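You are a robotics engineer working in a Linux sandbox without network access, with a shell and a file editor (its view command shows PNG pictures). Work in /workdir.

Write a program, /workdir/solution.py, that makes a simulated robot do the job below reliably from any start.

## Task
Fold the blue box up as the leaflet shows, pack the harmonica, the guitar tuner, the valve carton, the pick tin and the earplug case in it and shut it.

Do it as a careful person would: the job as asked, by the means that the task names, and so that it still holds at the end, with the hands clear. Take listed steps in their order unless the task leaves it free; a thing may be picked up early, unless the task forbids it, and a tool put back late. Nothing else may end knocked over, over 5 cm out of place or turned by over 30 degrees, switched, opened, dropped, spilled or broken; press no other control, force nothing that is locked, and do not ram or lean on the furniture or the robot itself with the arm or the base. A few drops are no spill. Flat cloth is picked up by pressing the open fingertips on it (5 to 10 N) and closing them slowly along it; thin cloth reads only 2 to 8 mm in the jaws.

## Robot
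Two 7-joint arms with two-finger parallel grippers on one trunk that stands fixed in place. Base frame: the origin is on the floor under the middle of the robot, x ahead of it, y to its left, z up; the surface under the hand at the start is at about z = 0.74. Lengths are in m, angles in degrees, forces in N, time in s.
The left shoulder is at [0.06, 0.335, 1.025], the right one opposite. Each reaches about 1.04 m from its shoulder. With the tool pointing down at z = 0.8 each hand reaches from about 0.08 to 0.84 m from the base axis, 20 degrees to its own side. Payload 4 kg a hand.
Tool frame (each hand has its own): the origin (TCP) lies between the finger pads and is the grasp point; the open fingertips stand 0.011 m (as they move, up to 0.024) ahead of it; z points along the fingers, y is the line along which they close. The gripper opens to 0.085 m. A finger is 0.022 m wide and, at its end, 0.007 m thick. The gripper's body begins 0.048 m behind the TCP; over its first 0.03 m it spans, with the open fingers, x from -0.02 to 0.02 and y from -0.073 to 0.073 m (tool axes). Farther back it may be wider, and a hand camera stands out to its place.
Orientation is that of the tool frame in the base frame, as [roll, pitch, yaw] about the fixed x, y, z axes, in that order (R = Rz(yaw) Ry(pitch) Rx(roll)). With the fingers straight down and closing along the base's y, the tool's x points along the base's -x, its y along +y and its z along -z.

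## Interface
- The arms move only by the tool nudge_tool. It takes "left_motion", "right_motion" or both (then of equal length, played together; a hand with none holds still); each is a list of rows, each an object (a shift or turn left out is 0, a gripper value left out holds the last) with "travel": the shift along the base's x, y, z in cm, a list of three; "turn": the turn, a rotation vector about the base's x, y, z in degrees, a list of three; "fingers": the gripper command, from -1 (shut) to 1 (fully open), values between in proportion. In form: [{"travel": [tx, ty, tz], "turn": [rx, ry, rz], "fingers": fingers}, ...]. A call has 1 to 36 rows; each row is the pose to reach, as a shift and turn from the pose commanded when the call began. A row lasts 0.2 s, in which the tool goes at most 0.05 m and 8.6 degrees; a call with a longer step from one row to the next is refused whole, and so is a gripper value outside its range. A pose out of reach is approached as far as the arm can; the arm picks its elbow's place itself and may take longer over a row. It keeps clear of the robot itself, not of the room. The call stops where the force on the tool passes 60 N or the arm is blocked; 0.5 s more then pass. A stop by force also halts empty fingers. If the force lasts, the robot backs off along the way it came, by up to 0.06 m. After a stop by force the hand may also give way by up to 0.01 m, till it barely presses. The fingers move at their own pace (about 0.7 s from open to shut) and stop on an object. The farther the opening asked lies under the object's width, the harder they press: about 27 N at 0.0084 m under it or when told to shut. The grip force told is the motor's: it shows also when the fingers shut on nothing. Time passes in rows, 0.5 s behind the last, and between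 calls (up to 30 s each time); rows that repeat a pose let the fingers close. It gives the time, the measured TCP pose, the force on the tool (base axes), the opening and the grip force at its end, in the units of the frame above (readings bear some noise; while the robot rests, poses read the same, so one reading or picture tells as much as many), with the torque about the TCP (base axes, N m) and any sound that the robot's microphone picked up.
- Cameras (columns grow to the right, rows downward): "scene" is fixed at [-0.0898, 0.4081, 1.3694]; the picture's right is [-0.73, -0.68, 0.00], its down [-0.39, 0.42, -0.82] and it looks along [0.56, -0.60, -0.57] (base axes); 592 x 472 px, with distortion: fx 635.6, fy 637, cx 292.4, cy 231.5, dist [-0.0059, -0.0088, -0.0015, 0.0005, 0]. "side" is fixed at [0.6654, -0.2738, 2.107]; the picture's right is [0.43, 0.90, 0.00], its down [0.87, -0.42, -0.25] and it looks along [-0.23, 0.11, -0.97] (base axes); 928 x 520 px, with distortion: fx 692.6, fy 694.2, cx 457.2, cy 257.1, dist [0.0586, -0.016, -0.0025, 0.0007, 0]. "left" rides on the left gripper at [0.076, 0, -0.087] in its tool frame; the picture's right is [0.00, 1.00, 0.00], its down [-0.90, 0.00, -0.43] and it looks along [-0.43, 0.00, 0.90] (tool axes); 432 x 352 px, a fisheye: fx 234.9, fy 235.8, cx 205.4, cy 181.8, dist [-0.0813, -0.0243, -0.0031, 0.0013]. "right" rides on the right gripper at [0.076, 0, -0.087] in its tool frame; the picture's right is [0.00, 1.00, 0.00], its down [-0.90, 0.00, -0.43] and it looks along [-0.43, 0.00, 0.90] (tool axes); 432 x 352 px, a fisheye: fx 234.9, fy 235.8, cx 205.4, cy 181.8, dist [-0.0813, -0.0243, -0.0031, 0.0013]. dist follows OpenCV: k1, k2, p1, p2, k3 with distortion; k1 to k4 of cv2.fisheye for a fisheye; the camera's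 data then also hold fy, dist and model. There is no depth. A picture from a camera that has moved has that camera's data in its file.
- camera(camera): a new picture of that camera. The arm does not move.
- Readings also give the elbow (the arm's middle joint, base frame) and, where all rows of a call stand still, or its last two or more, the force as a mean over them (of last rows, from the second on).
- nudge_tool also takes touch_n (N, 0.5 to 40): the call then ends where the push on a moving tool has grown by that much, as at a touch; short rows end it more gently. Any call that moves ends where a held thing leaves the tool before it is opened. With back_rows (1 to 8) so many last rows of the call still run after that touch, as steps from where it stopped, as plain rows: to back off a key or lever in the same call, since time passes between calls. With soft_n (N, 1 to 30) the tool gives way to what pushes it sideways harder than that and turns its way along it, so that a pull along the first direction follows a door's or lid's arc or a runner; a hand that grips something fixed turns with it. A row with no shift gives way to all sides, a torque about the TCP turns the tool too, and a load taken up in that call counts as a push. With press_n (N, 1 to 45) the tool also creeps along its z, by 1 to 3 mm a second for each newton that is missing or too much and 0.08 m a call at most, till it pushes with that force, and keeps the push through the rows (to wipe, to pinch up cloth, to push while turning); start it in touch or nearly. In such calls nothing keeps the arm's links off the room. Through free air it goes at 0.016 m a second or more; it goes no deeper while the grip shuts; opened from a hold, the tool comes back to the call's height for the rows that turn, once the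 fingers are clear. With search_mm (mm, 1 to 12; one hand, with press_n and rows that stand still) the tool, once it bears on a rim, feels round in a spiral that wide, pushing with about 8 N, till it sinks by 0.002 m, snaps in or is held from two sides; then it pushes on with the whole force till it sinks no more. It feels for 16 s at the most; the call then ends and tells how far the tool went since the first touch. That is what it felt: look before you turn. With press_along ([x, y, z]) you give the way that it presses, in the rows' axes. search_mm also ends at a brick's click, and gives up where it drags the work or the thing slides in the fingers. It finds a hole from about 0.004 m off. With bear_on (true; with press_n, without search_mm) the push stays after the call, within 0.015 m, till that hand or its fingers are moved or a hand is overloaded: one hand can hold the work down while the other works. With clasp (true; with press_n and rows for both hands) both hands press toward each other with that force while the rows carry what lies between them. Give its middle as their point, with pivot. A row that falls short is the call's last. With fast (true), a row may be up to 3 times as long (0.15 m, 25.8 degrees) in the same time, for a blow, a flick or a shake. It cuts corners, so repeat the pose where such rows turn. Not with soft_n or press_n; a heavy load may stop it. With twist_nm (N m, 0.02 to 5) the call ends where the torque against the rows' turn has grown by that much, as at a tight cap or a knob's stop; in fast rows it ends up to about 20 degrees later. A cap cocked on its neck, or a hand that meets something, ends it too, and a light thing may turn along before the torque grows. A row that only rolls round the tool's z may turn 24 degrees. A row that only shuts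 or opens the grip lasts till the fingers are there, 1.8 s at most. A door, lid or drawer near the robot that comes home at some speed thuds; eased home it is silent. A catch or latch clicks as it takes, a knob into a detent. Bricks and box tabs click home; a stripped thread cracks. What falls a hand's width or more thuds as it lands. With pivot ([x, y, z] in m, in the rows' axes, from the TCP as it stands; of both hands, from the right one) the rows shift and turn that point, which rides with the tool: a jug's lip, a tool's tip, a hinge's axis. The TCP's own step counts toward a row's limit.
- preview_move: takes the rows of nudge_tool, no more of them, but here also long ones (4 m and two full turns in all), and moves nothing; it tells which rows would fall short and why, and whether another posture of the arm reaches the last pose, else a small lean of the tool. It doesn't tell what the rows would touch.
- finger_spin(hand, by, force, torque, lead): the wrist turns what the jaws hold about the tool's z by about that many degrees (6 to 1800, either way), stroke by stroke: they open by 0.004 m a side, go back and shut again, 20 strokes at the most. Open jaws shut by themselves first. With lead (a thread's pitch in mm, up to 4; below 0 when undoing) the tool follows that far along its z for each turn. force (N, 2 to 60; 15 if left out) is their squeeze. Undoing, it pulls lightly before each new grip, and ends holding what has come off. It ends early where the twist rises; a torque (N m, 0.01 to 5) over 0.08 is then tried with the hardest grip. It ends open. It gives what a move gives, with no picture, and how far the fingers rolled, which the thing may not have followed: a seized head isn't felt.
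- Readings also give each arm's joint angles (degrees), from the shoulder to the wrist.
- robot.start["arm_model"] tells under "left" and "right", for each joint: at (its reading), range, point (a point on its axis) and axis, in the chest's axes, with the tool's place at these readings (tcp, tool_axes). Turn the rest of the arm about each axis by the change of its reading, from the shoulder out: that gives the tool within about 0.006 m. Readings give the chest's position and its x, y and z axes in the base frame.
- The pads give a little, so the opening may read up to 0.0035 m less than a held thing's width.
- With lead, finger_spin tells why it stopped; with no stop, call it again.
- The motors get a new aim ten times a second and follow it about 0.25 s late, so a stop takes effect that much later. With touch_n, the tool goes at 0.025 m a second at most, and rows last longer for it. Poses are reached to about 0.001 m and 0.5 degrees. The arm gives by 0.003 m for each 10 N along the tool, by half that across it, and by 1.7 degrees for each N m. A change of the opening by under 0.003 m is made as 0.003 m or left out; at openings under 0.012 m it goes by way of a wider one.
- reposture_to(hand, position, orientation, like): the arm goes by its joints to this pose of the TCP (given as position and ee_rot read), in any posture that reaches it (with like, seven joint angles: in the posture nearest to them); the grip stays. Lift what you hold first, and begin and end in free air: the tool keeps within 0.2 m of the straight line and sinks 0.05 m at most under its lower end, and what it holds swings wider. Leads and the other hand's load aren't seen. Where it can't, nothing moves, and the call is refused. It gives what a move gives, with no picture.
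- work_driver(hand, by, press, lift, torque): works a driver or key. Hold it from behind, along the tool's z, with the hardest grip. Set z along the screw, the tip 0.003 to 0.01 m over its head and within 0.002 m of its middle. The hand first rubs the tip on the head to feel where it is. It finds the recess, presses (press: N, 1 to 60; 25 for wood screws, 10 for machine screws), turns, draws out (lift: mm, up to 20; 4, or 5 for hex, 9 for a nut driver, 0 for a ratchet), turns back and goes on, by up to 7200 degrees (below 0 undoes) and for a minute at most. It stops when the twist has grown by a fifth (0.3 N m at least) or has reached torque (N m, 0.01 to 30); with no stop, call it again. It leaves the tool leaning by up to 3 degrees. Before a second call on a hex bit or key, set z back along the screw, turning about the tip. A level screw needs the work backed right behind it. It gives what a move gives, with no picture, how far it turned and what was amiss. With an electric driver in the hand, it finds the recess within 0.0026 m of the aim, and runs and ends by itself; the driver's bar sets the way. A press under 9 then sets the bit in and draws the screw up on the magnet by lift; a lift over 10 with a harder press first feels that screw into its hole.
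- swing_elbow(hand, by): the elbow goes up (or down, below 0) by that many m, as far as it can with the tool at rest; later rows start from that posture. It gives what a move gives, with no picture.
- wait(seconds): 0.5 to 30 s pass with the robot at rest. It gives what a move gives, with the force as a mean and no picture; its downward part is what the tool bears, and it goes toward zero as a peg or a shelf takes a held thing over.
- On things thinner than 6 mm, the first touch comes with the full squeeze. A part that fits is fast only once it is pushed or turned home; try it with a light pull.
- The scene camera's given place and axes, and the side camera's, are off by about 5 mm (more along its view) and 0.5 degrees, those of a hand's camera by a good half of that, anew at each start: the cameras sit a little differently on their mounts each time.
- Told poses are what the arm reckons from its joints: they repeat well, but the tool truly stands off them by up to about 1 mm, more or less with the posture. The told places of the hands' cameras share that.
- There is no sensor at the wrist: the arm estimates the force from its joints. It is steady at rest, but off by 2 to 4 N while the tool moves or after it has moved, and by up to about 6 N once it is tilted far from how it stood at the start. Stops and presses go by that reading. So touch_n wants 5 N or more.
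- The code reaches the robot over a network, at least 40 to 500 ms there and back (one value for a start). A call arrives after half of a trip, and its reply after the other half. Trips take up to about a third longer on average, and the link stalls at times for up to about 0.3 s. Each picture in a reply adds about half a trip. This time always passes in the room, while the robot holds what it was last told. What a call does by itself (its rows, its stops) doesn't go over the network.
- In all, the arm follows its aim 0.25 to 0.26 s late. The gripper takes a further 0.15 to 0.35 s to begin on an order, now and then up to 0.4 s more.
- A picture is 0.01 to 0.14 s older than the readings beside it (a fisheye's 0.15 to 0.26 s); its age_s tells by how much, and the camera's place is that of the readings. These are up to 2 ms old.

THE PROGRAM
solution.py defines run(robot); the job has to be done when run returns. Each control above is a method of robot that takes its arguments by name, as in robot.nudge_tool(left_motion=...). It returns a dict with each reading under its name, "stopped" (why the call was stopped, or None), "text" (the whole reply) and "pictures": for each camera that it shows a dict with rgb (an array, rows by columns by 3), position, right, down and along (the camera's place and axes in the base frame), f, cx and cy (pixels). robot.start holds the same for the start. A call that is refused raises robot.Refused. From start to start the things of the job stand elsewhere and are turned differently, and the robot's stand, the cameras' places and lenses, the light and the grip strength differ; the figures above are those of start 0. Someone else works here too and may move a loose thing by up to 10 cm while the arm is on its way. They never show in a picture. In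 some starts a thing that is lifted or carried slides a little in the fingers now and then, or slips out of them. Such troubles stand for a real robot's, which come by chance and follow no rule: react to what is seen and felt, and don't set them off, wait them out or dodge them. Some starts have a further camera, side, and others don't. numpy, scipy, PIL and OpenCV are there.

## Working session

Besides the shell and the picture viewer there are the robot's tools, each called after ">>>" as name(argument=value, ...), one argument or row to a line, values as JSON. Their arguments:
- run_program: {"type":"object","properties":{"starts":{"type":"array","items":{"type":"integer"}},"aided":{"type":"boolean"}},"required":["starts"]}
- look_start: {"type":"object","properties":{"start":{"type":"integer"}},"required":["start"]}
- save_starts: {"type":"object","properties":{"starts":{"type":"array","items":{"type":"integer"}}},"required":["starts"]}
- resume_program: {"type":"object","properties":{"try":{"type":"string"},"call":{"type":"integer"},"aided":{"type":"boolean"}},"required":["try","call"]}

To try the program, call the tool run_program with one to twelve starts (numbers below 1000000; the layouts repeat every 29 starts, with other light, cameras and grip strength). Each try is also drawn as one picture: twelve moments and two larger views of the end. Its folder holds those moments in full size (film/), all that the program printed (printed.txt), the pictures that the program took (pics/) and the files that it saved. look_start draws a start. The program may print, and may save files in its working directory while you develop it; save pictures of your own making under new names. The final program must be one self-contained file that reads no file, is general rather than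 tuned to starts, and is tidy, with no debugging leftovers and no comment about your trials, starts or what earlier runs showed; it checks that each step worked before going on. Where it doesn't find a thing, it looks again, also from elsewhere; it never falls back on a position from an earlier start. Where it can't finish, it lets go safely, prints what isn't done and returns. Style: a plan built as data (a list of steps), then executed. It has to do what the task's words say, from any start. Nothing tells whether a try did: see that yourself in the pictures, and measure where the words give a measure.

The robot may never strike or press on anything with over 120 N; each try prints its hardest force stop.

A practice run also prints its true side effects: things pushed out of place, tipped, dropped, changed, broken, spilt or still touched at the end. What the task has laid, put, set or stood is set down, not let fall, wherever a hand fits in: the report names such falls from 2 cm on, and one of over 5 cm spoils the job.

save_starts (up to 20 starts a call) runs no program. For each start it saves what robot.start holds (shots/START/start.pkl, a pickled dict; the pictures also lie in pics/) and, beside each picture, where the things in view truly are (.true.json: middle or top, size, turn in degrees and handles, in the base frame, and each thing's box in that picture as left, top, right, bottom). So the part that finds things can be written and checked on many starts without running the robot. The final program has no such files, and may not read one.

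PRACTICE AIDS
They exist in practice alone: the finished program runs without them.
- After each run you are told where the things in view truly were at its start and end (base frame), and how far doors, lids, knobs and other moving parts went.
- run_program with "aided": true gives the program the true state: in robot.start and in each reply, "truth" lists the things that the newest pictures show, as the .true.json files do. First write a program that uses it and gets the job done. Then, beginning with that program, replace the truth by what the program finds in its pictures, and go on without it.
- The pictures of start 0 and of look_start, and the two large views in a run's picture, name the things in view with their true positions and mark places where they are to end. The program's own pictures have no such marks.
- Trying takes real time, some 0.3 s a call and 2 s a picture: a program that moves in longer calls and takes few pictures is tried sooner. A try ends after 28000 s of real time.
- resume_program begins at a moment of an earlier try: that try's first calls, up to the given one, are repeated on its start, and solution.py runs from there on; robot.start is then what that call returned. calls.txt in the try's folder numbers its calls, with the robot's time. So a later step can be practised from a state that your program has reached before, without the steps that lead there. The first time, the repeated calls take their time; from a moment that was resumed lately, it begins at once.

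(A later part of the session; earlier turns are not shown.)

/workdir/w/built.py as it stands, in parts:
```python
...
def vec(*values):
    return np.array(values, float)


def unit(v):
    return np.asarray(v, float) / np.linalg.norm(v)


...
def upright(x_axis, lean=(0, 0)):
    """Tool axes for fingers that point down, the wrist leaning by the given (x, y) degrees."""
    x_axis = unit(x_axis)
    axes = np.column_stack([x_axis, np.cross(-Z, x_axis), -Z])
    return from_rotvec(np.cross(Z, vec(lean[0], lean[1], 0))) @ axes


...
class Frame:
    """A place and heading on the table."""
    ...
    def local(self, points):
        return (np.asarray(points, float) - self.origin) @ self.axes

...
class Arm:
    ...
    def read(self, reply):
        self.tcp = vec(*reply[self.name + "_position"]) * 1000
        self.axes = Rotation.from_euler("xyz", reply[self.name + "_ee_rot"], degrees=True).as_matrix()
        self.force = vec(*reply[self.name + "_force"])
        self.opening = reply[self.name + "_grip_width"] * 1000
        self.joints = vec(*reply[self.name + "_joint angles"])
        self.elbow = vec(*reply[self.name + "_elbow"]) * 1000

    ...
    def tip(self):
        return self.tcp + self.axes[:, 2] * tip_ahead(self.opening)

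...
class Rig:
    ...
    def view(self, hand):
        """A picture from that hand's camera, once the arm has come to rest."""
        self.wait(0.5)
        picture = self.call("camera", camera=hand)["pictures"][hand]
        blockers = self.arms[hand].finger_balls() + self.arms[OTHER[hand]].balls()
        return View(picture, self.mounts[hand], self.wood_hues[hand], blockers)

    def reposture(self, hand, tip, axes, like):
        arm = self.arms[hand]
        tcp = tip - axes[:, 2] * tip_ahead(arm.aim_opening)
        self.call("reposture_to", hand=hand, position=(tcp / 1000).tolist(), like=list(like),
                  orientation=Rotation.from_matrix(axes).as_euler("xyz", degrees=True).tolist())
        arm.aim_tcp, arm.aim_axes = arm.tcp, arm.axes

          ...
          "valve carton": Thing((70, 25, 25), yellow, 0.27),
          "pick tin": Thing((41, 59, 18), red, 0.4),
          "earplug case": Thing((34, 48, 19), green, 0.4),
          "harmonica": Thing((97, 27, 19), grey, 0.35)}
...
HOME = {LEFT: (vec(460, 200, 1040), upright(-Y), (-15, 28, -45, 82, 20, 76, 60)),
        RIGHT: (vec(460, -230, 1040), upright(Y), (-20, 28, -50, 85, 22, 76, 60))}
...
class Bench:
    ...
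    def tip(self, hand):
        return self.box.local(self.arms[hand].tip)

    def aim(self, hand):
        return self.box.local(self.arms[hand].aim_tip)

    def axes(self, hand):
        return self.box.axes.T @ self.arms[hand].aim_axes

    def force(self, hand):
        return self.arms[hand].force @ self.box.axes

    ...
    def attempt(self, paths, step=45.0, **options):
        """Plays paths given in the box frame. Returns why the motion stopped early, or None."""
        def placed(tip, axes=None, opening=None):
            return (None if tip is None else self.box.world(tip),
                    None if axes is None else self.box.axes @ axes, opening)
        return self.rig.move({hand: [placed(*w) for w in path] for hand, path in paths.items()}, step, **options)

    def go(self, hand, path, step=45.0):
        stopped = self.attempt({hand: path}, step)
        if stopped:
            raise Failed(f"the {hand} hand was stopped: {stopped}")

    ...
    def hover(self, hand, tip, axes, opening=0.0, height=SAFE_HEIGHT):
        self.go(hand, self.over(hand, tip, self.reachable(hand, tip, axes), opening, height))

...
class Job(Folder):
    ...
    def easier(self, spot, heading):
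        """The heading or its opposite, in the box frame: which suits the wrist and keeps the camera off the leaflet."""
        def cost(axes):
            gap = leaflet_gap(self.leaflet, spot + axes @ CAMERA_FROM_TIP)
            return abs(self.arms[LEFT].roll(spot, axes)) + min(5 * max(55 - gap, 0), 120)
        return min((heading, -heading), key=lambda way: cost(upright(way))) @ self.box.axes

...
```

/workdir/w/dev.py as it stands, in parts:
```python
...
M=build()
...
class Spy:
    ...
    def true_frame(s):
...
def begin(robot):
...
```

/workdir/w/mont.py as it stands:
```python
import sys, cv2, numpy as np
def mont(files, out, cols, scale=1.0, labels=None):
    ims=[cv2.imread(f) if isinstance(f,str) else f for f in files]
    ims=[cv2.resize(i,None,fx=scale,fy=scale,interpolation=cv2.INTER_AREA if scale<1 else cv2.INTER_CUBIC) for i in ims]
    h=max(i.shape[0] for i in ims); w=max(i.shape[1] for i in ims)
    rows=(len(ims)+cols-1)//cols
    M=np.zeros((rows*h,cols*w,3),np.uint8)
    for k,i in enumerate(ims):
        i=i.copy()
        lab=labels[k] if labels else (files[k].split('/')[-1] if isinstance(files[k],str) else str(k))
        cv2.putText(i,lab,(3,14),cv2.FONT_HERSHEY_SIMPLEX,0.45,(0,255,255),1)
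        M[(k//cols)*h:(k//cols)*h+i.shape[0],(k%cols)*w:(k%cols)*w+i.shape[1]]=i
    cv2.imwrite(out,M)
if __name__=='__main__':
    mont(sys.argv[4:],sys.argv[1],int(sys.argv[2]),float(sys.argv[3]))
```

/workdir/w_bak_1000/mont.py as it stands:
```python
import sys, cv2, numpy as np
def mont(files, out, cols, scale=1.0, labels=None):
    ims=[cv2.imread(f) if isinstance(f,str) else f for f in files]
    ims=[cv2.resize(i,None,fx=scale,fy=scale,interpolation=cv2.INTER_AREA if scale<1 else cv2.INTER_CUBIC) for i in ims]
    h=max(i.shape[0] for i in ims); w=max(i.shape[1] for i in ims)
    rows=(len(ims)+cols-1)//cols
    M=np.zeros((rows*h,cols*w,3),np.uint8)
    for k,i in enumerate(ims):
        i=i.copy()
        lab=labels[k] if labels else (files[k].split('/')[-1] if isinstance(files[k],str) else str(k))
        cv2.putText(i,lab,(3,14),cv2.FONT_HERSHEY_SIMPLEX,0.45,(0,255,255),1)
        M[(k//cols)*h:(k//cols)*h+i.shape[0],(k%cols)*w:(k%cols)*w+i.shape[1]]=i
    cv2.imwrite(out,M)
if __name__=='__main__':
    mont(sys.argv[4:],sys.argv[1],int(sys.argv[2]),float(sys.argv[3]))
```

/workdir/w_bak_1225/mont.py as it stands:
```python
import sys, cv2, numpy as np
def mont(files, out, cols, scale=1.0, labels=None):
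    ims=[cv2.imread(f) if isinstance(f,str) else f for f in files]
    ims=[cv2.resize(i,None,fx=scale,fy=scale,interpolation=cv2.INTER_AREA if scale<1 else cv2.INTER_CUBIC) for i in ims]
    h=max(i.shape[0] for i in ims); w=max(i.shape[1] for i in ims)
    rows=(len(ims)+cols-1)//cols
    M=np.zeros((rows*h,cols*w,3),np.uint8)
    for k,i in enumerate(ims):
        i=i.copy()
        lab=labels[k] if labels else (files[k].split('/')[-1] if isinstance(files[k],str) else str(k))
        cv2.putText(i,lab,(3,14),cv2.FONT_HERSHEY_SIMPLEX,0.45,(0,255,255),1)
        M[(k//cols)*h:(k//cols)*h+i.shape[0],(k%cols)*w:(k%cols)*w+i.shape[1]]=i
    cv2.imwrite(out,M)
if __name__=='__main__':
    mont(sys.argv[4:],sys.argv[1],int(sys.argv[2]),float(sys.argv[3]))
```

```bash
cd /workdir/w; sed -n '503,556p' ../runs/073_start214/calls.txt | tr '\n' ';'; cat dev.py; python mont.py /tmp/m.png 3 1 ../runs/073_start214/pics/{486,509,531,554,580}_left.png
```

```text
503 1126.4 s nudge_tool;504 1128.2 s nudge_tool;505 1130.0 s nudge_tool;506 1131.0 s nudge_tool;507 1136.2 s nudge_tool;508 1137.6 s nudge_tool;509 1140.0 s nudge_tool;510 1141.4 s nudge_tool;511 1143.0 s nudge_tool;512 1145.6 s nudge_tool;513 1147.8 s nudge_tool;514 1148.9 s wait;515 1149.0 s camera;516 1150.2 s wait;517 1150.3 s camera;518 1158.1 s nudge_tool;519 1162.0 s nudge_tool;520 1163.1 s wait;521 1163.2 s camera;522 1166.8 s nudge_tool;523 1168.0 s wait;524 1168.1 s camera;525 1170.2 s nudge_tool;526 1171.3 s wait;527 1171.4 s camera;528 1173.5 s nudge_tool;529 1175.3 s nudge_tool;530 1177.2 s nudge_tool;531 1178.2 s nudge_tool;532 1183.8 s nudge_tool;533 1185.0 s nudge_tool;534 1187.4 s nudge_tool;535 1188.8 s nudge_tool;536 1190.4 s nudge_tool;537 1193.3 s nudge_tool;538 1195.5 s nudge_tool;539 1196.6 s wait;540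 1196.8 s camera;541 1197.9 s wait;542 1198.0 s camera;543 1209.8 s nudge_tool;544 1211.3 s nudge_tool;545 1212.4 s wait;546 1212.5 s camera;547 1213.7 s wait;548 1213.8 s camera;549 1216.8 s nudge_tool;550 1220.8 s nudge_tool;551 1228.1 s nudge_tool;552 1230.5 s nudge_tool;553 1232.5 s nudge_tool;554 1235.5 s nudge_tool;555 1236.9 s nudge_tool;556 1240.5 s nudge_tool;"""development harness: builds the program from its parts, logs, saves and restores state"""
import pickle, os, sys, time, types, glob, numpy as np
np.set_printoptions(precision=1,suppress=True,linewidth=200)
def build():
    src=''.join(open(f).read() for f in sorted(glob.glob('/workdir/w/m[0-9]_*.py')))
    m=types.ModuleType('M'); sys.modules['M']=m; exec(compile(src,'/workdir/w/built.py','exec'),m.__dict__)
    open('/workdir/w/built.py','w').write(src); return m
M=build()
def key(o): return '/workdir/w/states/%.1f_%s.pkl'%(o['t'],'_'.join('%.1f'%x for x in o['left_joint angles'][:3]+o['right_joint angles'][:3]))
def nearest(o):
    v=lambda f:np.array([float(x) for x in os.path.basename(f)[:-4].split('_')])
    want=v(key(o)); fs=glob.glob('/workdir/w/states/*.pkl'); d=[np.abs((v(f)-want)*[.1,1,1,1,1,1,1]).sum() for f in fs]
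    if min(d)>1.0: print('STATE MISMATCH',min(d))
    return fs[int(np.argmin(d))]
class Spy:
    def __init__(s,robot):
        s.r=robot; s.start=robot.start; s.Refused=robot.Refused; s.n=0; s.T={}; s.fresh=set(); s.job=None; s.last=robot.start; s.log=[]; s.verbose=True; s.skip=(); s.note(robot.start); s.t0=time.time()
    def note(s,o):
        t=o.get('truth')
        if t is None: return
        s.fresh=set()
        for x in t: s.T[x['name']]=x; s.fresh.add(x['name'])
    def ang(s,skip=()):
        return ' '.join(f"{''.join(w[0] for w in n[9:].split()) if len(n[9:].split())>1 else n[9:]}={t['now']:.0f}" for n,t in sorted(s.T.items()) if n.startswith('blue box') and 'now' in t and n in s.fresh and abs(t['now'])>0.6 and not any(k in n for k in s.skip))
    def __getattr__(s,name):
        def f(**kw):
            o=getattr(s.r,name)(**kw); s.n+=1; s.note(o); j=s.job
            if 'left_position' in o: s.last=o
            if name!='camera' and 'left_position' in o and j is not None and j.box is not None:
                hs=[h for h in M.HANDS if h+'_motion' in kw]
                txt=''
                for h in hs:
                    a=j.arms[h]; a.read(o)
                    txt+=f" {h[0].upper()}{j.tip(h)} F{np.round(j.force(h)).astype(int)}"+(f" w{a.opening:.1f}" if a.opening>0.5 else '')
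                b=s.T.get('blue box')
                if b and 'blue box' in s.fresh: txt+=f" box{j.box.local(np.array(b['centre'])*1000)[:2]}{M.wrap(b['yaw']-j.box.yaw):.0f}"+(f"/tilt{b['tilt']}" if b['tilt'] else '')
                if name=='swing_elbow': txt+=' SWING'
                if (name=='swing_elbow' or 'right' in hs) and o['right_elbow'][1]*1000<j.rig.wall+110: txt+=f" ROOM{o['right_elbow'][1]*1000-j.rig.wall:.0f}"
                extra=[l[:110] for l in o['text'].split('\n') if l and not l.startswith(('stops so far','hardest press','t:','left_','right_','chest','left joints','right joints'))]
                if s.verbose or extra: print(f"{s.n}",txt,s.ang(),*extra,flush=True)
                s.log.append((name,kw,{k:v for k,v in o.items() if k not in('pictures','text')},{h:(j.arms[h].aim_tcp,j.arms[h].aim_axes) for h in M.HANDS}))
            return o
        return f
    def true_frame(s):
        b=s.T['blue box']; c=np.array(b['centre'])*1000; yaw=b['yaw']
        A=[];B=[]
        for n,p in (('back wall',(0,81.6)),('front wall',(0,-81.6)),('left side',(-96.6,0)),('right side',(96.6,0))):
            if 'blue box '+n in s.fresh: A.append(p); B.append(np.array(s.T['blue box '+n]['pivot'][:2])*1000)
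        if len(A)>=3:
            A=np.array(A+[(0,0)]);B=np.array(B+[c[:2]]);a=A-A.mean(0);b=B-B.mean(0)
            y=np.degrees(np.arctan2((a[:,0]*b[:,1]-a[:,1]*b[:,0]).sum(),(a*b).sum())); yaw=np.clip(M.wrap(y-yaw),-.5,.5)+yaw
            c[:2]=B.mean(0)-M.turn(M.Z,yaw)[:2,:2]@A.mean(0)
        return M.Frame([c[0],c[1],740.],yaw)
    def mark(s,label):
        j=s.job; j.rig.robot=None
        pickle.dump((j,s.n,label),open(key(s.last),'wb')); j.rig.robot=s
        print(f"== {label}: call {s.n} t={s.last['t']:.0f} wall={time.time()-s.t0:.0f}",s.ang(),flush=True)
        pickle.dump(s.log,open('log.pkl','wb'))
def begin(robot):
    s=Spy(robot)
    if robot.start['t']>0:
        j,s.n,label=pickle.load(open(nearest(robot.start),'rb')); j.rig.robot=s; print('resumed after',label)
        st=pickle.load(open('/workdir/shots/1/start.pkl','rb'))
        for h,a in j.arms.items():
            if not hasattr(a,'model'): a.model=st['arm_model'][h]
    else:
        j=M.Job(s); label=None
    s.job=j
    return s,j,label
```

View /tmp/m.png

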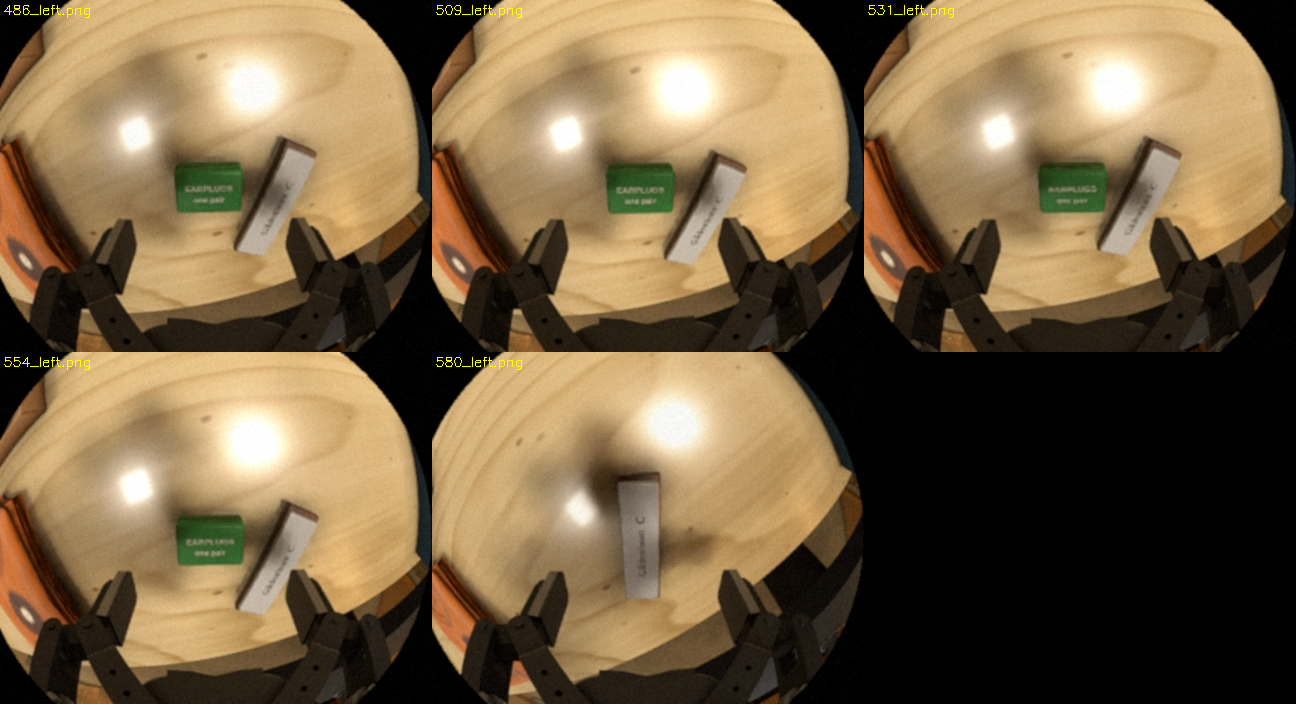

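```bash
cd /workdir/w; cat > /workdir/solution.py <<'E'
import sys; sys.path.insert(0,'/workdir/w')
from dev import *
import dev
def run(robot):
    s,j,label=begin(robot); s.verbose=False
    dev.print=lambda *a,**k:None
    b=s.true_frame(); j.box=M.Frame((470,-160,740),182); j.leaflet=None
    for h,p in M.HOME.items(): j.rig.reposture(h,*p)
    def truth(n):
        j.hover(M.LEFT,j.box.local(np.array(s.T[n]['centre'])*1000)+M.vec(0,0,90),j.axes(M.LEFT)); j.rig.view(M.LEFT); t=s.T[n]
        return M.Frame(np.array(t['centre'])*1000,t['yaw'])
    L=M.LEFT
    for n in M.THINGS:
        if n not in s.T: continue
        out=[]
        for k,(deep,lean,step) in enumerate(((2,10,6),(2,10,6),(5,10,6),(5,-10,6),(1,10,3))):
            top=truth(n); ax=top.axes[:,1 if n in('pick tin','earplug case') else 0]
            shift=(ax@j.box.axes)*(-1)**k*40
            spot,way=j.box.local(top.origin),M.unit(shift)
            j.hover(L,M.vec(*spot[:2],55),M.upright(j.easier(top.origin,j.box.axes@way),way[:2]*lean))
            j.attempt({L:[(M.vec(*spot[:2],10),)]},step=4,touch_n=7); z=j.tip(L)[2]
            j.go(L,[(j.aim(L)-M.Z*deep,),(j.aim(L)-M.Z*deep+shift,)],step=step); F=j.force(L); z2=j.tip(L)[2]
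            j.go(L,[(j.tip(L)+M.Z*30,)],step=15)
            new=truth(n); d=(new.origin-top.origin)@j.box.axes
            out.append(f"{d@way:.0f}/{np.cross(way,d)[2]:.0f} z{z:.0f},{z2:.0f} F{F[2]:.0f},{-F@way:.0f}")
        print(n[:4],' | '.join(out))
E
```

```text
(no output)
```

>>> run_program(
  starts=[214,91],
  aided=true,
)

```text
start 214: the program crashed; ended at 14 s after 5 calls; force stops 0; side effects: none; picture: runs/079_start214/film.png
truly, at the start (base frame, m): blue box middle [0.478, -0.213, 0.741], turned -172.0 degrees; harmonica middle [0.437, 0.082, 0.749], turned -44.0 degrees; blue box inside top [0.478, -0.215, 0.743], turned -172.0 degrees; guitar tuner middle [0.562, 0.113, 0.748], turned -98.0 degrees; valve carton middle [0.672, 0.093, 0.752], turned 95.0 degrees; pick tin middle [0.61, 0.215, 0.749], turned 142.0 degrees; earplug case middle [0.49, 0.196, 0.749], turned -110.0 degrees; blue box left side middle [0.6, -0.197, 0.741], turned to 0.0 degrees (shut 90.0, open 0.0); blue box front wall middle [0.463, -0.106, 0.741], turned to -0.0 degrees (shut 90.0, open 0.0); blue box back wall middle [0.492, -0.32, 0.741], turned to -0.0 degrees (shut 90.0, open 0.0); blue box wall top middle [0.46, -0.076, 0.741], turned to -0.0 degrees (shut 90.0, open 0.0); blue box left front ear middle [0.586, -0.09, 0.741], turned to -0.0 degrees (shut 90.0, open 0.0); blue box left back ear middle [0.614, -0.304, 0.741], turned to 0.0 degrees (shut 90.0, open 0.0); folded orange t-shirt middle [0.513, 0.44, 0.771], turned -89.0 degrees; blue box right side middle [0.355, -0.229, 0.741], turned to 0.0 degrees (shut 90.0, open 0.0); blue box inner wall middle [0.456, -0.047, 0.741], turned to -0.0 degrees (shut 90.0, open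 0.0)
truly, at the end (base frame, m): blue box middle [0.478, -0.213, 0.741], turned -172.0 degrees; harmonica middle [0.437, 0.082, 0.749], turned -44.0 degrees; blue box inside top [0.478, -0.215, 0.743], turned -172.0 degrees; guitar tuner middle [0.562, 0.113, 0.748], turned -98.0 degrees; valve carton middle [0.672, 0.093, 0.752], turned 95.0 degrees; pick tin middle [0.61, 0.215, 0.749], turned 142.0 degrees; earplug case middle [0.49, 0.196, 0.749], turned -110.0 degrees; blue box inner wall middle [0.456, -0.047, 0.741], turned to -0.0 degrees (shut 90.0, open 0.0); blue box left front ear middle [0.586, -0.09, 0.741], turned to -0.0 degrees (shut 90.0, open 0.0); blue box wall top middle [0.46, -0.076, 0.741], turned to -0.0 degrees (shut 90.0, open 0.0); blue box front wall middle [0.463, -0.106, 0.741], turned to -0.0 degrees (shut 90.0, open 0.0); blue box back wall middle [0.492, -0.32, 0.741], turned to -0.0 degrees (shut 90.0, open 0.0); blue box right side middle [0.355, -0.229, 0.741], turned to 0.0 degrees (shut 90.0, open 0.0); blue box left side middle [0.6, -0.197, 0.741], turned to 0.0 degrees (shut 90.0, open 0.0); blue box right back ear middle [0.37, -0.336, 0.741], turned to 0.0 degrees (shut 90.0, open 0.0); folded orange t-shirt middle [0.513, 0.44, 0.771], turned -89.0 degrees
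truly, parts that move: blue box left side turns from 90 (shut) to 0 (open) degrees: 0 at the start, 0 to 0 on the way, 0 at the end; blue box front wall turns from 90 (shut) to 0 (open) degrees: -0 at the start, -0 to -0 on the way, -0 at the end; blue box back wall turns from 90 (shut) to 0 (open) degrees: -0 at the start, -0 to -0 on the way, -0 at the end; blue box wall top turns from 90 (shut) to 0 (open) degrees: -0 at the start, -0 to -0 on the way, -0 at the end; blue box left front ear turns from 90 (shut) to 0 (open) degrees: -0 at the start, -0 to -0 on the way, -0 at the end; blue box left back ear turns from 90 (shut) to 0 (open) degrees: 0 at the start, 0 to 0 on the way, 0 at the end; blue box right side turns from 90 (shut) to 0 (open) degrees: 0 at the start, 0 to 0 on the way, 0 at the end; blue box inner wall turns from 90 (shut) to 0 (open) degrees: -0 at the start, -0 to -0 on the way, -0 at the end
Traceback (most recent call last):
  File "solution.py", line 20, in run
    j.hover(L,M.vec(*spot[:2],55),M.upright(j.easier(top.origin,j.box.axes@way),way[:2]*lean))
                                            ~~~~~~~~^^^^^^^^^^^^^^^^^^^^^^^^^^^
  File "/workdir/w/built.py", line 1343, in easier
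    return min((heading, -heading), key=lambda way: cost(upright(way))) @ self.box.axes
           ~~~^^^^^^^^^^^^^^^^^^^^^^^^^^^^^^^^^^^^^^^^^^^^^^^^^^^^^^^^^
  File "/workdir/w/built.py", line 1343, in <lambda>
    return min((heading, -heading), key=lambda way: cost(upright(way))) @ self.box.axes
                                                    ~~~~^^^^^^^^^^^^^^
  File "/workdir/w/built.py", line 1341, in cost
    gap = leaflet_gap(self.leaflet, spot + axes @ CAMERA_FROM_TIP)
  File "/workdir/w/built.py", line 677, in leaflet_gap
    x, y, z = leaflet.local(points).T
              ^^^^^^^^^^^^^
AttributeError: 'NoneType' object has no attribute 'local'

start 91: the program crashed; ended at 14 s after 5 calls; force stops 0; side effects: none; picture: runs/079_start91/film.png
truly, at the start (base frame, m): blue box middle [0.447, -0.155, 0.741], turned 160.0 degrees; harmonica middle [0.464, 0.22, 0.749], turned -112.0 degrees; blue box inside top [0.447, -0.157, 0.743], turned 160.0 degrees; guitar tuner middle [0.714, 0.23, 0.748], turned -170.0 degrees; valve carton middle [0.425, 0.341, 0.752], turned 114.0 degrees; pick tin middle [0.356, 0.138, 0.749], turned 169.0 degrees; earplug case middle [0.643, 0.299, 0.749], turned -119.0 degrees; blue box left front ear middle [0.599, -0.096, 0.741], turned to -0.0 degrees (shut 90.0, open 0.0); blue box front wall middle [0.484, -0.053, 0.741], turned to -0.0 degrees (shut 90.0, open 0.0); blue box wall top middle [0.494, -0.025, 0.741], turned to -0.0 degrees (shut 90.0, open 0.0); blue box inner wall middle [0.504, 0.002, 0.741], turned to -0.0 degrees (shut 90.0, open 0.0); blue box left side middle [0.563, -0.197, 0.741], turned to 0.0 degrees (shut 90.0, open 0.0); box leaflet middle [0.779, -0.057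, 0.873], turned -73.0 degrees; blue box right front ear middle [0.368, -0.012, 0.741], turned to -0.0 degrees (shut 90.0, open 0.0); blue box left back ear middle [0.526, -0.298, 0.741], turned to 0.0 degrees (shut 90.0, open 0.0); blue box back wall middle [0.41, -0.257, 0.741], turned to -0.0 degrees (shut 90.0, open 0.0)
truly, at the end (base frame, m): blue box middle [0.447, -0.155, 0.741], turned 160.0 degrees; harmonica middle [0.464, 0.22, 0.749], turned -112.0 degrees; blue box inside top [0.447, -0.157, 0.743], turned 160.0 degrees; guitar tuner middle [0.714, 0.23, 0.748], turned -170.0 degrees; valve carton middle [0.425, 0.341, 0.752], turned 114.0 degrees; pick tin middle [0.356, 0.138, 0.749], turned 169.0 degrees; earplug case middle [0.643, 0.299, 0.749], turned -119.0 degrees; orange t-shirt middle [0.715, 0.494, 0.778], its own corners (two of the hem, then the upper outer ends) [[0.703, 0.475, 0.745], [0.712, 0.527, 0.746], [0.686, 0.583, 0.745], [0.776, 0.445, 0.745]], the middle of its top edge [0.708, 0.52, 0.813], 18% lying open; box leaflet middle [0.779, -0.057, 0.873], turned -73.0 degrees; card tray middle [0.715, 0.505, 0.762], turned -90.0 degrees; blue box back wall middle [0.41, -0.257, 0.741], turned to -0.0 degrees (shut 90.0, open 0.0); blue box left back ear middle [0.526, -0.298, 0.741], turned to 0.0 degrees (shut 90.0, open 0.0); blue box left side middle [0.563, -0.197, 0.741], turned to 0.0 degrees (shut 90.0, open 0.0); blue box inner wall middle [0.504, 0.002, 0.741], turned to -0.0 degrees (shut 90.0, open 0.0); blue box lid middle [0.376, -0.354, 0.741], turned to -0.0 degrees (shut 90.0, open 0.0); blue box right back ear middle [0.295, -0.215, 0.741], turned to 0.0 degrees (shut 90.0, open 0.0)
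truly, parts that move: blue box left front ear turns from 90 (shut) to 0 (open) degrees: -0 at the start, -0 to -0 on the way, -0 at the end; blue box front wall turns from 90 (shut) to 0 (open) degrees: -0 at the start, -0 to -0 on the way, -0 at the end; blue box wall top turns from 90 (shut) to 0 (open) degrees: -0 at the start, -0 to -0 on the way, -0 at the end; blue box inner wall turns from 90 (shut) to 0 (open) degrees: -0 at the start, -0 to -0 on the way, -0 at the end; blue box left side turns from 90 (shut) to 0 (open) degrees: 0 at the start, 0 to 0 on the way, 0 at the end; blue box right front ear turns from 90 (shut) to 0 (open) degrees: -0 at the start, -0 to -0 on the way, -0 at the end; blue box left back ear turns from 90 (shut) to 0 (open) degrees: 0 at the start, 0 to 0 on the way, 0 at the end; blue box back wall turns from 90 (shut) to 0 (open) degrees: -0 at the start, -0 to -0 on the way, -0 at the end
Traceback (most recent call last):
  File "solution.py", line 20, in run
    j.hover(L,M.vec(*spot[:2],55),M.upright(j.easier(top.origin,j.box.axes@way),way[:2]*lean))
                                            ~~~~~~~~^^^^^^^^^^^^^^^^^^^^^^^^^^^
  File "/workdir/w/built.py", line 1343, in easier
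    return min((heading, -heading), key=lambda way: cost(upright(way))) @ self.box.axes
           ~~~^^^^^^^^^^^^^^^^^^^^^^^^^^^^^^^^^^^^^^^^^^^^^^^^^^^^^^^^^
  File "/workdir/w/built.py", line 1343, in <lambda>
    return min((heading, -heading), key=lambda way: cost(upright(way))) @ self.box.axes
                                                    ~~~~^^^^^^^^^^^^^^
  File "/workdir/w/built.py", line 1341, in cost
    gap = leaflet_gap(self.leaflet, spot + axes @ CAMERA_FROM_TIP)
  File "/workdir/w/built.py", line 677, in leaflet_gap
    x, y, z = leaflet.local(points).T
              ^^^^^^^^^^^^^
AttributeError: 'NoneType' object has no attribute 'local'
```

```bash
cd /workdir/w; sed -n '/^def map_table/,$p' m2_vision.py
```

```text
def map_table(views, frame):
    """For each cell of the grid, how far it is from being bare table (0 to 1). The flat blank counts as bare."""
    bare = (seen_from_above(views, [view.wood() for view in views]) > 0.4) | near_blank(frame, 3)
    return cv2.GaussianBlur(cv2.morphologyEx(np.float32(~bare), cv2.MORPH_OPEN, np.ones((5, 5))), (0, 0), 1.0)


LEAFLET = vec(193, 210, 265)  # its depth, half its width and its height
LEAFLET_LEAN = 27.0


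def find_leaflet(obstacles):
    """The frame at the middle of the leaflet's foot, with x pointing behind it."""
    foot = vec((40, 1), (0, 1), (0, -1), (40, -1)) * (1, LEAFLET[1])
    return best_cover(obstacles - 0.5, [foot], range(-36, 37, 2))


def leaflet_gap(leaflet, points):
    """How far the points lie from the leaflet, which leans back on its stand."""
    x, y, z = leaflet.local(points).T
    before = z * sin(LEAFLET_LEAN) - x * cos(LEAFLET_LEAN)
    outside = np.maximum(before, x - LEAFLET[0]), abs(y) - LEAFLET[1], z - LEAFLET[2]
    return np.linalg.norm(np.maximum(outside, 0), axis=0)


def table_end(obstacles, frame):
    """The y at which the bare table ends on the robot's right, where the wall stands."""
    row, column = np.rint((frame.world(Y * 200) - GRID[0, 0])[:2] / CELL).astype(int)
    covered = obstacles[row - 25:row + 26, :column].mean(axis=0) > 0.6
    return GRID[0, np.flatnonzero(covered).max(initial=0), 1]


def best_place(obstacles, zones, strain, present):
    """The place for the box that best keeps its zones (x0, x1, y0, y1, weight) on bare table and the strain low.

    The present place is kept if it is nearly as good.
    """
    spots = [np.dstack(np.meshgrid(np.arange(x0, x1 + 1, 6), np.arange(y0, y1 + 1, 6), [0])).reshape(-1, 3)
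             for x0, x1, y0, y1, _ in zones]
    points, weights = np.vstack(spots), np.repeat([zone[4] for zone in zones], list(map(len, spots)))

    def cost(frame):
        cells = np.rint((frame.world(points) - GRID[0, 0])[:, :2] / CELL).astype(int)
        rows, columns = np.clip(cells, 0, np.subtract(obstacles.shape, 1)).T
        return obstacles[rows, columns] @ weights + strain(frame)
    best = min((Frame((x, y, TABLE), yaw) for x in range(320, 620, 15) for y in range(-360, 0, 15)
                for yaw in range(168, 205, 6)), key=cost)
    best = min((best.moved((x, y), yaw) for x in range(-12, 13, 4) for y in range(-12, 13, 4)
                for yaw in (-3, 0, 3)), key=cost)
    return present if cost(present) < cost(best) + 0.8 else best
```

```bash
cd /workdir; sed -i 's/j.leaflet=None/j.leaflet=M.Frame((790,-60,740),0)/' solution.py
```

```text
(no output)
```

>>> run_program(
  starts=[214],
  aided=true,
)

```text
start 214: the program ran to its end; ended at 370 s after 252 calls; force stops 0; side effects: none; picture: runs/080_start214/film.png
truly, at the start (base frame, m): blue box middle [0.478, -0.213, 0.741], turned -172.0 degrees; harmonica middle [0.437, 0.082, 0.749], turned -44.0 degrees; blue box inside top [0.478, -0.215, 0.743], turned -172.0 degrees; guitar tuner middle [0.562, 0.113, 0.748], turned -98.0 degrees; valve carton middle [0.672, 0.093, 0.752], turned 95.0 degrees; pick tin middle [0.61, 0.215, 0.749], turned 142.0 degrees; earplug case middle [0.49, 0.196, 0.749], turned -110.0 degrees; blue box left side middle [0.6, -0.197, 0.741], turned to 0.0 degrees (shut 90.0, open 0.0); blue box front wall middle [0.463, -0.106, 0.741], turned to -0.0 degrees (shut 90.0, open 0.0); blue box back wall middle [0.492,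 -0.32, 0.741], turned to -0.0 degrees (shut 90.0, open 0.0); blue box wall top middle [0.46, -0.076, 0.741], turned to -0.0 degrees (shut 90.0, open 0.0); blue box left front ear middle [0.586, -0.09, 0.741], turned to -0.0 degrees (shut 90.0, open 0.0); blue box left back ear middle [0.614, -0.304, 0.741], turned to 0.0 degrees (shut 90.0, open 0.0); folded orange t-shirt middle [0.513, 0.44, 0.771], turned -89.0 degrees; blue box right side middle [0.355, -0.229, 0.741], turned to 0.0 degrees (shut 90.0, open 0.0); blue box inner wall middle [0.456, -0.047, 0.741], turned to -0.0 degrees (shut 90.0, open 0.0)
truly, at the end (base frame, m): blue box middle [0.478, -0.213, 0.741], turned -172.0 degrees; harmonica middle [0.463, 0.057, 0.749], turned -44.0 degrees; blue box inside top [0.478, -0.215, 0.743], turned -172.0 degrees; guitar tuner middle [0.558, 0.073, 0.748], turned -98.0 degrees; valve carton middle [0.634, 0.025, 0.752], turned 93.0 degrees; pick tin middle [0.59, 0.182, 0.749], turned 142.0 degrees; earplug case middle [0.497, 0.192, 0.749], turned -110.0 degrees; blue box inner wall middle [0.456, -0.047, 0.741], turned to -0.0 degrees (shut 90.0, open 0.0); blue box wall top middle [0.46, -0.076, 0.741], turned to -0.0 degrees (shut 90.0, open 0.0); blue box front wall middle [0.463, -0.106, 0.741], turned to -0.0 degrees (shut 90.0, open 0.0); blue box left front ear middle [0.586, -0.09, 0.741], turned to -0.0 degrees (shut 90.0, open 0.0); blue box right front ear middle [0.342, -0.123, 0.741], turned to -0.0 degrees (shut 90.0, open 0.0); blue box left side middle [0.6, -0.197, 0.741], turned to 0.0 degrees (shut 90.0, open 0.0); blue box back wall middle [0.492, -0.32, 0.741], turned to -0.0 degrees (shut 90.0, open 0.0); blue box right side middle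 [0.355, -0.229, 0.741], turned to 0.0 degrees (shut 90.0, open 0.0); blue box right back ear middle [0.37, -0.336, 0.741], turned to 0.0 degrees (shut 90.0, open 0.0)
truly, parts that move: blue box left side turns from 90 (shut) to 0 (open) degrees: 0 at the start, 0 to 0 on the way, 0 at the end; blue box front wall turns from 90 (shut) to 0 (open) degrees: -0 at the start, -0 to -0 on the way, -0 at the end; blue box back wall turns from 90 (shut) to 0 (open) degrees: -0 at the start, -0 to -0 on the way, -0 at the end; blue box wall top turns from 90 (shut) to 0 (open) degrees: -0 at the start, -0 to -0 on the way, -0 at the end; blue box left front ear turns from 90 (shut) to 0 (open) degrees: -0 at the start, -0 to -0 on the way, -0 at the end; blue box left back ear turns from 90 (shut) to 0 (open) degrees: 0 at the start, 0 to 0 on the way, 0 at the end; blue box right side turns from 90 (shut) to 0 (open) degrees: 0 at the start, 0 to 0 on the way, 0 at the end; blue box inner wall turns from 90 (shut) to 0 (open) degrees: -0 at the start, -0 to -0 on the way, -0 at the end
guit 39/-1 z18,18 F4,2 | 40/-0 z19,18 F2,2 | 40/1 z18,18 F7,3 | 40/-2 z18,18 F7,4 | 40/-0 z18,18 F2,2
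valv -86/47 z9,8 F-0,1 | 13/0 z27,26 F4,2 | 23/-1 z27,27 F7,4 | 23/1 z26,26 F8,2 | 35/0 z26,26 F3,4
pick 39/1 z19,19 F3,-0 | 40/-1 z19,19 F3,3 | 39/2 z20,19 F7,0 | 39/-1 z19,20 F9,3 | 39/0 z19,19 F2,0
earp 5/-1 z21,18 F-0,3 | 6/-1 z20,18 F0,-2 | 3/0 z20,15 F0,1 | 33/0 z21,20 F6,1 | 39/-1 z21,20 F2,3
harm 38/1 z20,20 F5,2 | 38/1 z20,21 F4,0 | 42/1 z20,20 F9,2 | 39/0 z20,20 F7,1 | 33/-1 z20,21 F4,3
```

```bash
cd /workdir; python - <<'E'
s=open('solution.py').read()
a=s.index("    for n in M.THINGS:")
s=s[:a]+'''    for n in ('earplug case','valve carton','harmonica'):
      truth(n)
      for axis in (0,1):
        out=[]
        for deep,lean,step,back in ((1,10,3,0),(2,10,3,0),(1,10,6,0),(1.5,10,3,8),(1.5,10,6,8),(1.5,-8,3,0)):
          o=[]
          for k in (0,1):
            top=truth(n); ax=top.axes[:,axis]
            way=ax@j.box.axes; way=way*np.sign(way@(j.box.local(home.setdefault(n,top.origin+ax))-j.box.local(top.origin))+1e-6)
            shift=way*30
            spot=j.box.local(top.origin)-way*back
            j.hover(L,M.vec(*spot[:2],55),M.upright(j.easier(top.origin,j.box.axes@way),way[:2]*lean))
            j.attempt({L:[(M.vec(*spot[:2],10),)]},step=4,touch_n=7); z=j.tip(L)[2]
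            j.go(L,[(j.aim(L)-M.Z*deep,),(j.aim(L)-M.Z*deep+shift,)],step=step); F=j.force(L); z2=j.tip(L)[2]
            j.go(L,[(j.tip(L)+M.Z*30,)],step=15)
            new=truth(n); d=(new.origin-top.origin)@j.box.axes
            o.append(f"{d@way:.0f}"+('T' if s.T[n]['tilt']>20 else ''))
          out.append(','.join(o))
        print(n[:4],axis,' | '.join(out))
'''
s=s.replace("    L=M.LEFT\n","    L=M.LEFT; home={}\n")
open('solution.py','w').write(s)
E
```

```text
(no output)
```

>>> run_program(
  starts=[91],
  aided=true,
)

```text
start 91: the program ran to its end; ended at 1128 s after 731 calls; force stops 0; side effects: none; picture: runs/081_start91/film.png
truly, at the start (base frame, m): blue box middle [0.447, -0.155, 0.741], turned 160.0 degrees; harmonica middle [0.464, 0.22, 0.749], turned -112.0 degrees; blue box inside top [0.447, -0.157, 0.743], turned 160.0 degrees; guitar tuner middle [0.714, 0.23, 0.748], turned -170.0 degrees; valve carton middle [0.425, 0.341, 0.752], turned 114.0 degrees; pick tin middle [0.356, 0.138, 0.749], turned 169.0 degrees; earplug case middle [0.643, 0.299, 0.749], turned -119.0 degrees; blue box left front ear middle [0.599, -0.096, 0.741], turned to -0.0 degrees (shut 90.0, open 0.0); blue box front wall middle [0.484, -0.053, 0.741], turned to -0.0 degrees (shut 90.0, open 0.0); blue box wall top middle [0.494, -0.025, 0.741], turned to -0.0 degrees (shut 90.0, open 0.0); blue box inner wall middle [0.504, 0.002, 0.741], turned to -0.0 degrees (shut 90.0, open 0.0); blue box left side middle [0.563, -0.197, 0.741], turned to 0.0 degrees (shut 90.0, open 0.0); box leaflet middle [0.779, -0.057, 0.873], turned -73.0 degrees; blue box right front ear middle [0.368, -0.012, 0.741], turned to -0.0 degrees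 (shut 90.0, open 0.0); blue box left back ear middle [0.526, -0.298, 0.741], turned to 0.0 degrees (shut 90.0, open 0.0); blue box back wall middle [0.41, -0.257, 0.741], turned to -0.0 degrees (shut 90.0, open 0.0)
truly, at the end (base frame, m): blue box middle [0.447, -0.155, 0.741], turned 160.0 degrees; harmonica middle [0.443, 0.222, 0.749], turned -111.0 degrees; blue box inside top [0.447, -0.157, 0.743], turned 160.0 degrees; guitar tuner middle [0.714, 0.23, 0.748], turned -170.0 degrees; valve carton middle [0.422, 0.348, 0.752], turned 114.0 degrees; pick tin middle [0.356, 0.138, 0.749], turned 169.0 degrees; earplug case middle [0.635, 0.302, 0.749], turned -120.0 degrees; blue box inner wall middle [0.504, 0.002, 0.741], turned to -0.0 degrees (shut 90.0, open 0.0); blue box right front ear middle [0.368, -0.012, 0.741], turned to -0.0 degrees (shut 90.0, open 0.0); blue box wall top middle [0.494, -0.025, 0.741], turned to -0.0 degrees (shut 90.0, open 0.0); blue box front wall middle [0.484, -0.053, 0.741], turned to -0.0 degrees (shut 90.0, open 0.0); blue box back wall middle [0.41, -0.257, 0.741], turned to -0.0 degrees (shut 90.0, open 0.0); blue box left back ear middle [0.526, -0.298, 0.741], turned to 0.0 degrees (shut 90.0, open 0.0); blue box left side middle [0.563, -0.197, 0.741], turned to 0.0 degrees (shut 90.0, open 0.0); folded orange t-shirt middle [0.463, 0.54, 0.771], turned -89.0 degrees; blue box lid middle [0.376, -0.354, 0.741], turned to -0.0 degrees (shut 90.0, open 0.0)
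truly, parts that move: blue box left front ear turns from 90 (shut) to 0 (open) degrees: -0 at the start, -0 to -0 on the way, -0 at the end; blue box front wall turns from 90 (shut) to 0 (open) degrees: -0 at the start, -0 to -0 on the way, -0 at the end; blue box wall top turns from 90 (shut) to 0 (open) degrees: -0 at the start, -0 to -0 on the way, -0 at the end; blue box inner wall turns from 90 (shut) to 0 (open) degrees: -0 at the start, -0 to -0 on the way, -0 at the end; blue box left side turns from 90 (shut) to 0 (open) degrees: 0 at the start, 0 to 0 on the way, 0 at the end; blue box right front ear turns from 90 (shut) to 0 (open) degrees: -0 at the start, -0 to -0 on the way, -0 at the end; blue box left back ear turns from 90 (shut) to 0 (open) degrees: 0 at the start, 0 to 0 on the way, 0 at the end; blue box back wall turns from 90 (shut) to 0 (open) degrees: -0 at the start, -0 to -0 on the way, -0 at the end
earp 0 30,30 | 29,29 | 13,13 | 30,30 | 21,20 | 29,29
earp 1 30,31 | 30,5 | 5,9 | 29,30 | 17,18 | 30,30
valv 0 29,26 | 26,23 | 13,9 | 24,26 | 15,17 | 23,21
valv 1 1,1 | 2,1 | 0,1 | 2,1 | 1,1 | 25,24
harm 0 29,26 | 30,27 | 29,25 | 29,30 | 28,28 | 27,28
harm 1 10,10 | 13,15 | 4,22 | 28,28 | 28,28 | 27,27
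```

```bash
cd /workdir/w; sed -n '/^class View/,/^def /p' m2_vision.py | head -130
```

```text
class View:
    """A hand camera's picture.

    The mount holds what the camera's told place is off by (shift, turn), and how far blur moves edges.
    It and the table's hue are shared by all pictures of one camera.
    The blockers are balls (x, y, z, radius) that cover the robot's own arms.
    """

    def __init__(self, picture, mount, wood_hue, blockers):
        self.rgb = np.asarray(picture["rgb"], np.float32)
        self.lens = {key: picture[key] for key in ("f", "fy", "cx", "cy", "dist")}
        self.told = vec(*picture["position"]) * 1000, np.column_stack([picture[k] for k in ("right", "down", "along")])
        self.mount, self.wood_hue = mount, wood_hue
        reds, blues = self.rgb[..., 0], self.rgb[..., 2]
        self.blue = np.clip(((blues - reds) / (blues + reds + 12) - 0.03) / 0.36 + 0.5, 0, 1)
        self.clear = self.unblocked(blockers)
        self.logs = np.log(self.rgb + 8)

    def hue(self):
        """How much redder and how much bluer each pixel is than the table."""
        return [np.float32(self.logs[..., k] - self.logs[..., 1] - wood) for k, wood in zip((0, 2), self.wood_hue)]

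    def near_hue(self, redness, blueness, spread):
        hue = self.hue()
        return ramp(np.hypot(hue[0] - redness, hue[1] - blueness), 1.3 * spread, 0.7 * spread)

    def wood(self):
        return self.near_hue(0, 0, 0.15) * ramp(self.rgb[..., 0], 85, 115)

    def ground(self):
        """Where the picture shows table or card, in shade and glare too."""
        reds = self.rgb[..., 0]
        return np.max([self.near_hue(0, 0, 0.17) * ramp(reds, 25, 45), ramp(reds, 215, 240), self.blue], axis=0)

    def glare(self):
        white = cv2.morphologyEx(np.float32(self.rgb.min(axis=2) > 210), cv2.MORPH_OPEN, np.ones((7, 7)))
        return cv2.dilate(white, np.ones((9, 9)))

    def place(self):
        position, axes = self.told
        return position + axes @ self.mount[:3], axes @ from_rotvec(self.mount[3:6])

    def spread(self, angle):
        return angle * np.polyval(list(self.lens["dist"])[::-1] + [1.0], angle ** 2)

    def project(self, points):
        position, axes = self.place()
        local = (points - position) @ axes
        off = np.maximum(np.hypot(local[..., 0], local[..., 1]), 1e-9)
        scale = self.spread(np.minimum(np.arctan2(off, local[..., 2]), 1.3)) / off
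        lens = self.lens
        return local[..., :2] * scale[..., None] * (lens["f"], lens["fy"]) + (lens["cx"], lens["cy"])

    def unblocked(self, blockers):
        lens, (position, axes) = self.lens, self.place()
        rows, columns = np.indices(self.blue.shape)
        flat = np.dstack([(columns - lens["cx"]) / lens["f"], (rows - lens["cy"]) / lens["fy"]])
        off = np.maximum(np.linalg.norm(flat, axis=2), 1e-9)
        angle = np.interp(off, self.spread(np.linspace(0, 1.3, 99)), np.linspace(0, 1.3, 99))
        rays = np.dstack([flat * (np.sin(angle) / off)[..., None], np.cos(angle)]) @ axes.T
        clear = (angle < 1.08) & (rows > 1) & (columns > 1) & (rows < rows.max() - 1) & (columns < columns.max() - 1)
        for ball in blockers:
            toward_ball = ball[:3] - position
            clear &= rays @ toward_ball < np.sqrt(max(toward_ball @ toward_ball - ball[3] ** 2, 1.0))
        return clear

    def without(self, balls):
        """The same picture, with what lies in these balls out of sight."""
        view = copy.copy(self)
        view.clear = self.clear & self.unblocked(balls)
        return view

    def sample(self, image, points):
        """The image's values at points of the room, and whether each point is in sight."""
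        pixels = self.project(points).astype(np.float32)
        return (cv2.remap(image, pixels, None, cv2.INTER_LINEAR),
                cv2.remap(self.clear.astype(np.uint8), pixels, None, cv2.INTER_NEAREST) > 0)

    def rims(self, frame, angles):
        """The stretches of each panel's cut edges that this camera sees."""
        eye, places, seen = self.place()[0], place_panels(frame, angles), {}
        for name, (axes, shift) in places.items():
            starts = PANELS[name].outline
            ends = np.roll(starts, -1, axis=0)
            middles, outward = (starts + ends) / 2, (ends - starts) @ [[0, -1], [1, 0]]
            outward *= np.sign(np.sum(outward * (middles - starts.mean(axis=0)), axis=1))[:, None]
            facing = np.sum(outward * (((eye - shift) @ axes)[:2] - middles), axis=1) > 0
            rolled_in = name.endswith("front ear") and angles.get("wall top", 0) > 60
            index = np.flatnonzero(CUT[name] & facing & (not rolled_in))
            points = np.column_stack([middles[index], np.full(len(index), BOARD / 2)]) @ axes.T + shift
            for other, (other_axes, other_shift) in places.items():
                if other != name and len(index):
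                    near, far = (eye - other_shift) @ other_axes, (points - other_shift) @ other_axes
                    face = BOARD if near[2] > BOARD / 2 else 0.0
                    with np.errstate(all="ignore"):
                        part = (face - near[2]) / (far[:, 2] - near[2])
                        crossings = (near + part[:, None] * (far - near))[:, :2]
                        hidden = (part > 0) & (part < 1) & PANELS[other].holds(crossings)
                    index, points = index[~hidden], points[~hidden]
            seen[name] = index
        return seen

    def drawn(self, frame, angles, rims=None, fine=3):
        """How blue each pixel would be if the box stood so."""
        rims = self.rims(frame, angles) if rims is None else rims
        canvas, eye, brown = np.zeros(np.multiply(self.blue.shape, fine), np.uint8), self.place()[0], []

        def pixels(points):
            return np.rint(((self.project(points) + 0.5) * fine - 0.5) * 16).astype(np.int32)
        for name, (axes, shift) in place_panels(frame, angles).items():
            flat = PANELS[name].outline @ axes[:, :2].T + shift
            faces = pixels(np.stack([flat, flat + axes[:, 2] * BOARD]))
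            ends = np.roll(faces, -1, axis=1)
            edges = np.stack([faces[0], ends[0], ends[1], faces[1]], axis=1)
            for polygon in [faces[int((eye - shift) @ axes[:, 2] > BOARD / 2)], *edges[~CUT[name]]]:
                cv2.fillPoly(canvas, [polygon], 255, shift=4)
            brown += list(edges[rims[name]])
        if angles.get("front wall", 0) < 20:
            brown += list(pixels(frame.world(SLOTS)))
        for polygon in brown:
            cv2.fillPoly(canvas, [polygon], 0, shift=4)
        share = cv2.resize(canvas, self.blue.shape[::-1], interpolation=cv2.INTER_AREA).astype(np.float32) / 255
        share = cv2.GaussianBlur(share, (0, 0), 0.9)
        return share / (share + np.float32(np.exp(self.mount[6])) * (1 - share))

    def misfit(self, frame, angles):
        return float(np.sum(np.square(self.drawn(frame, angles) - self.blue)[self.clear]))

    def outline_error(self, frame, angles):
        """The share of the pixels along the drawn outline that have the wrong colour."""
```

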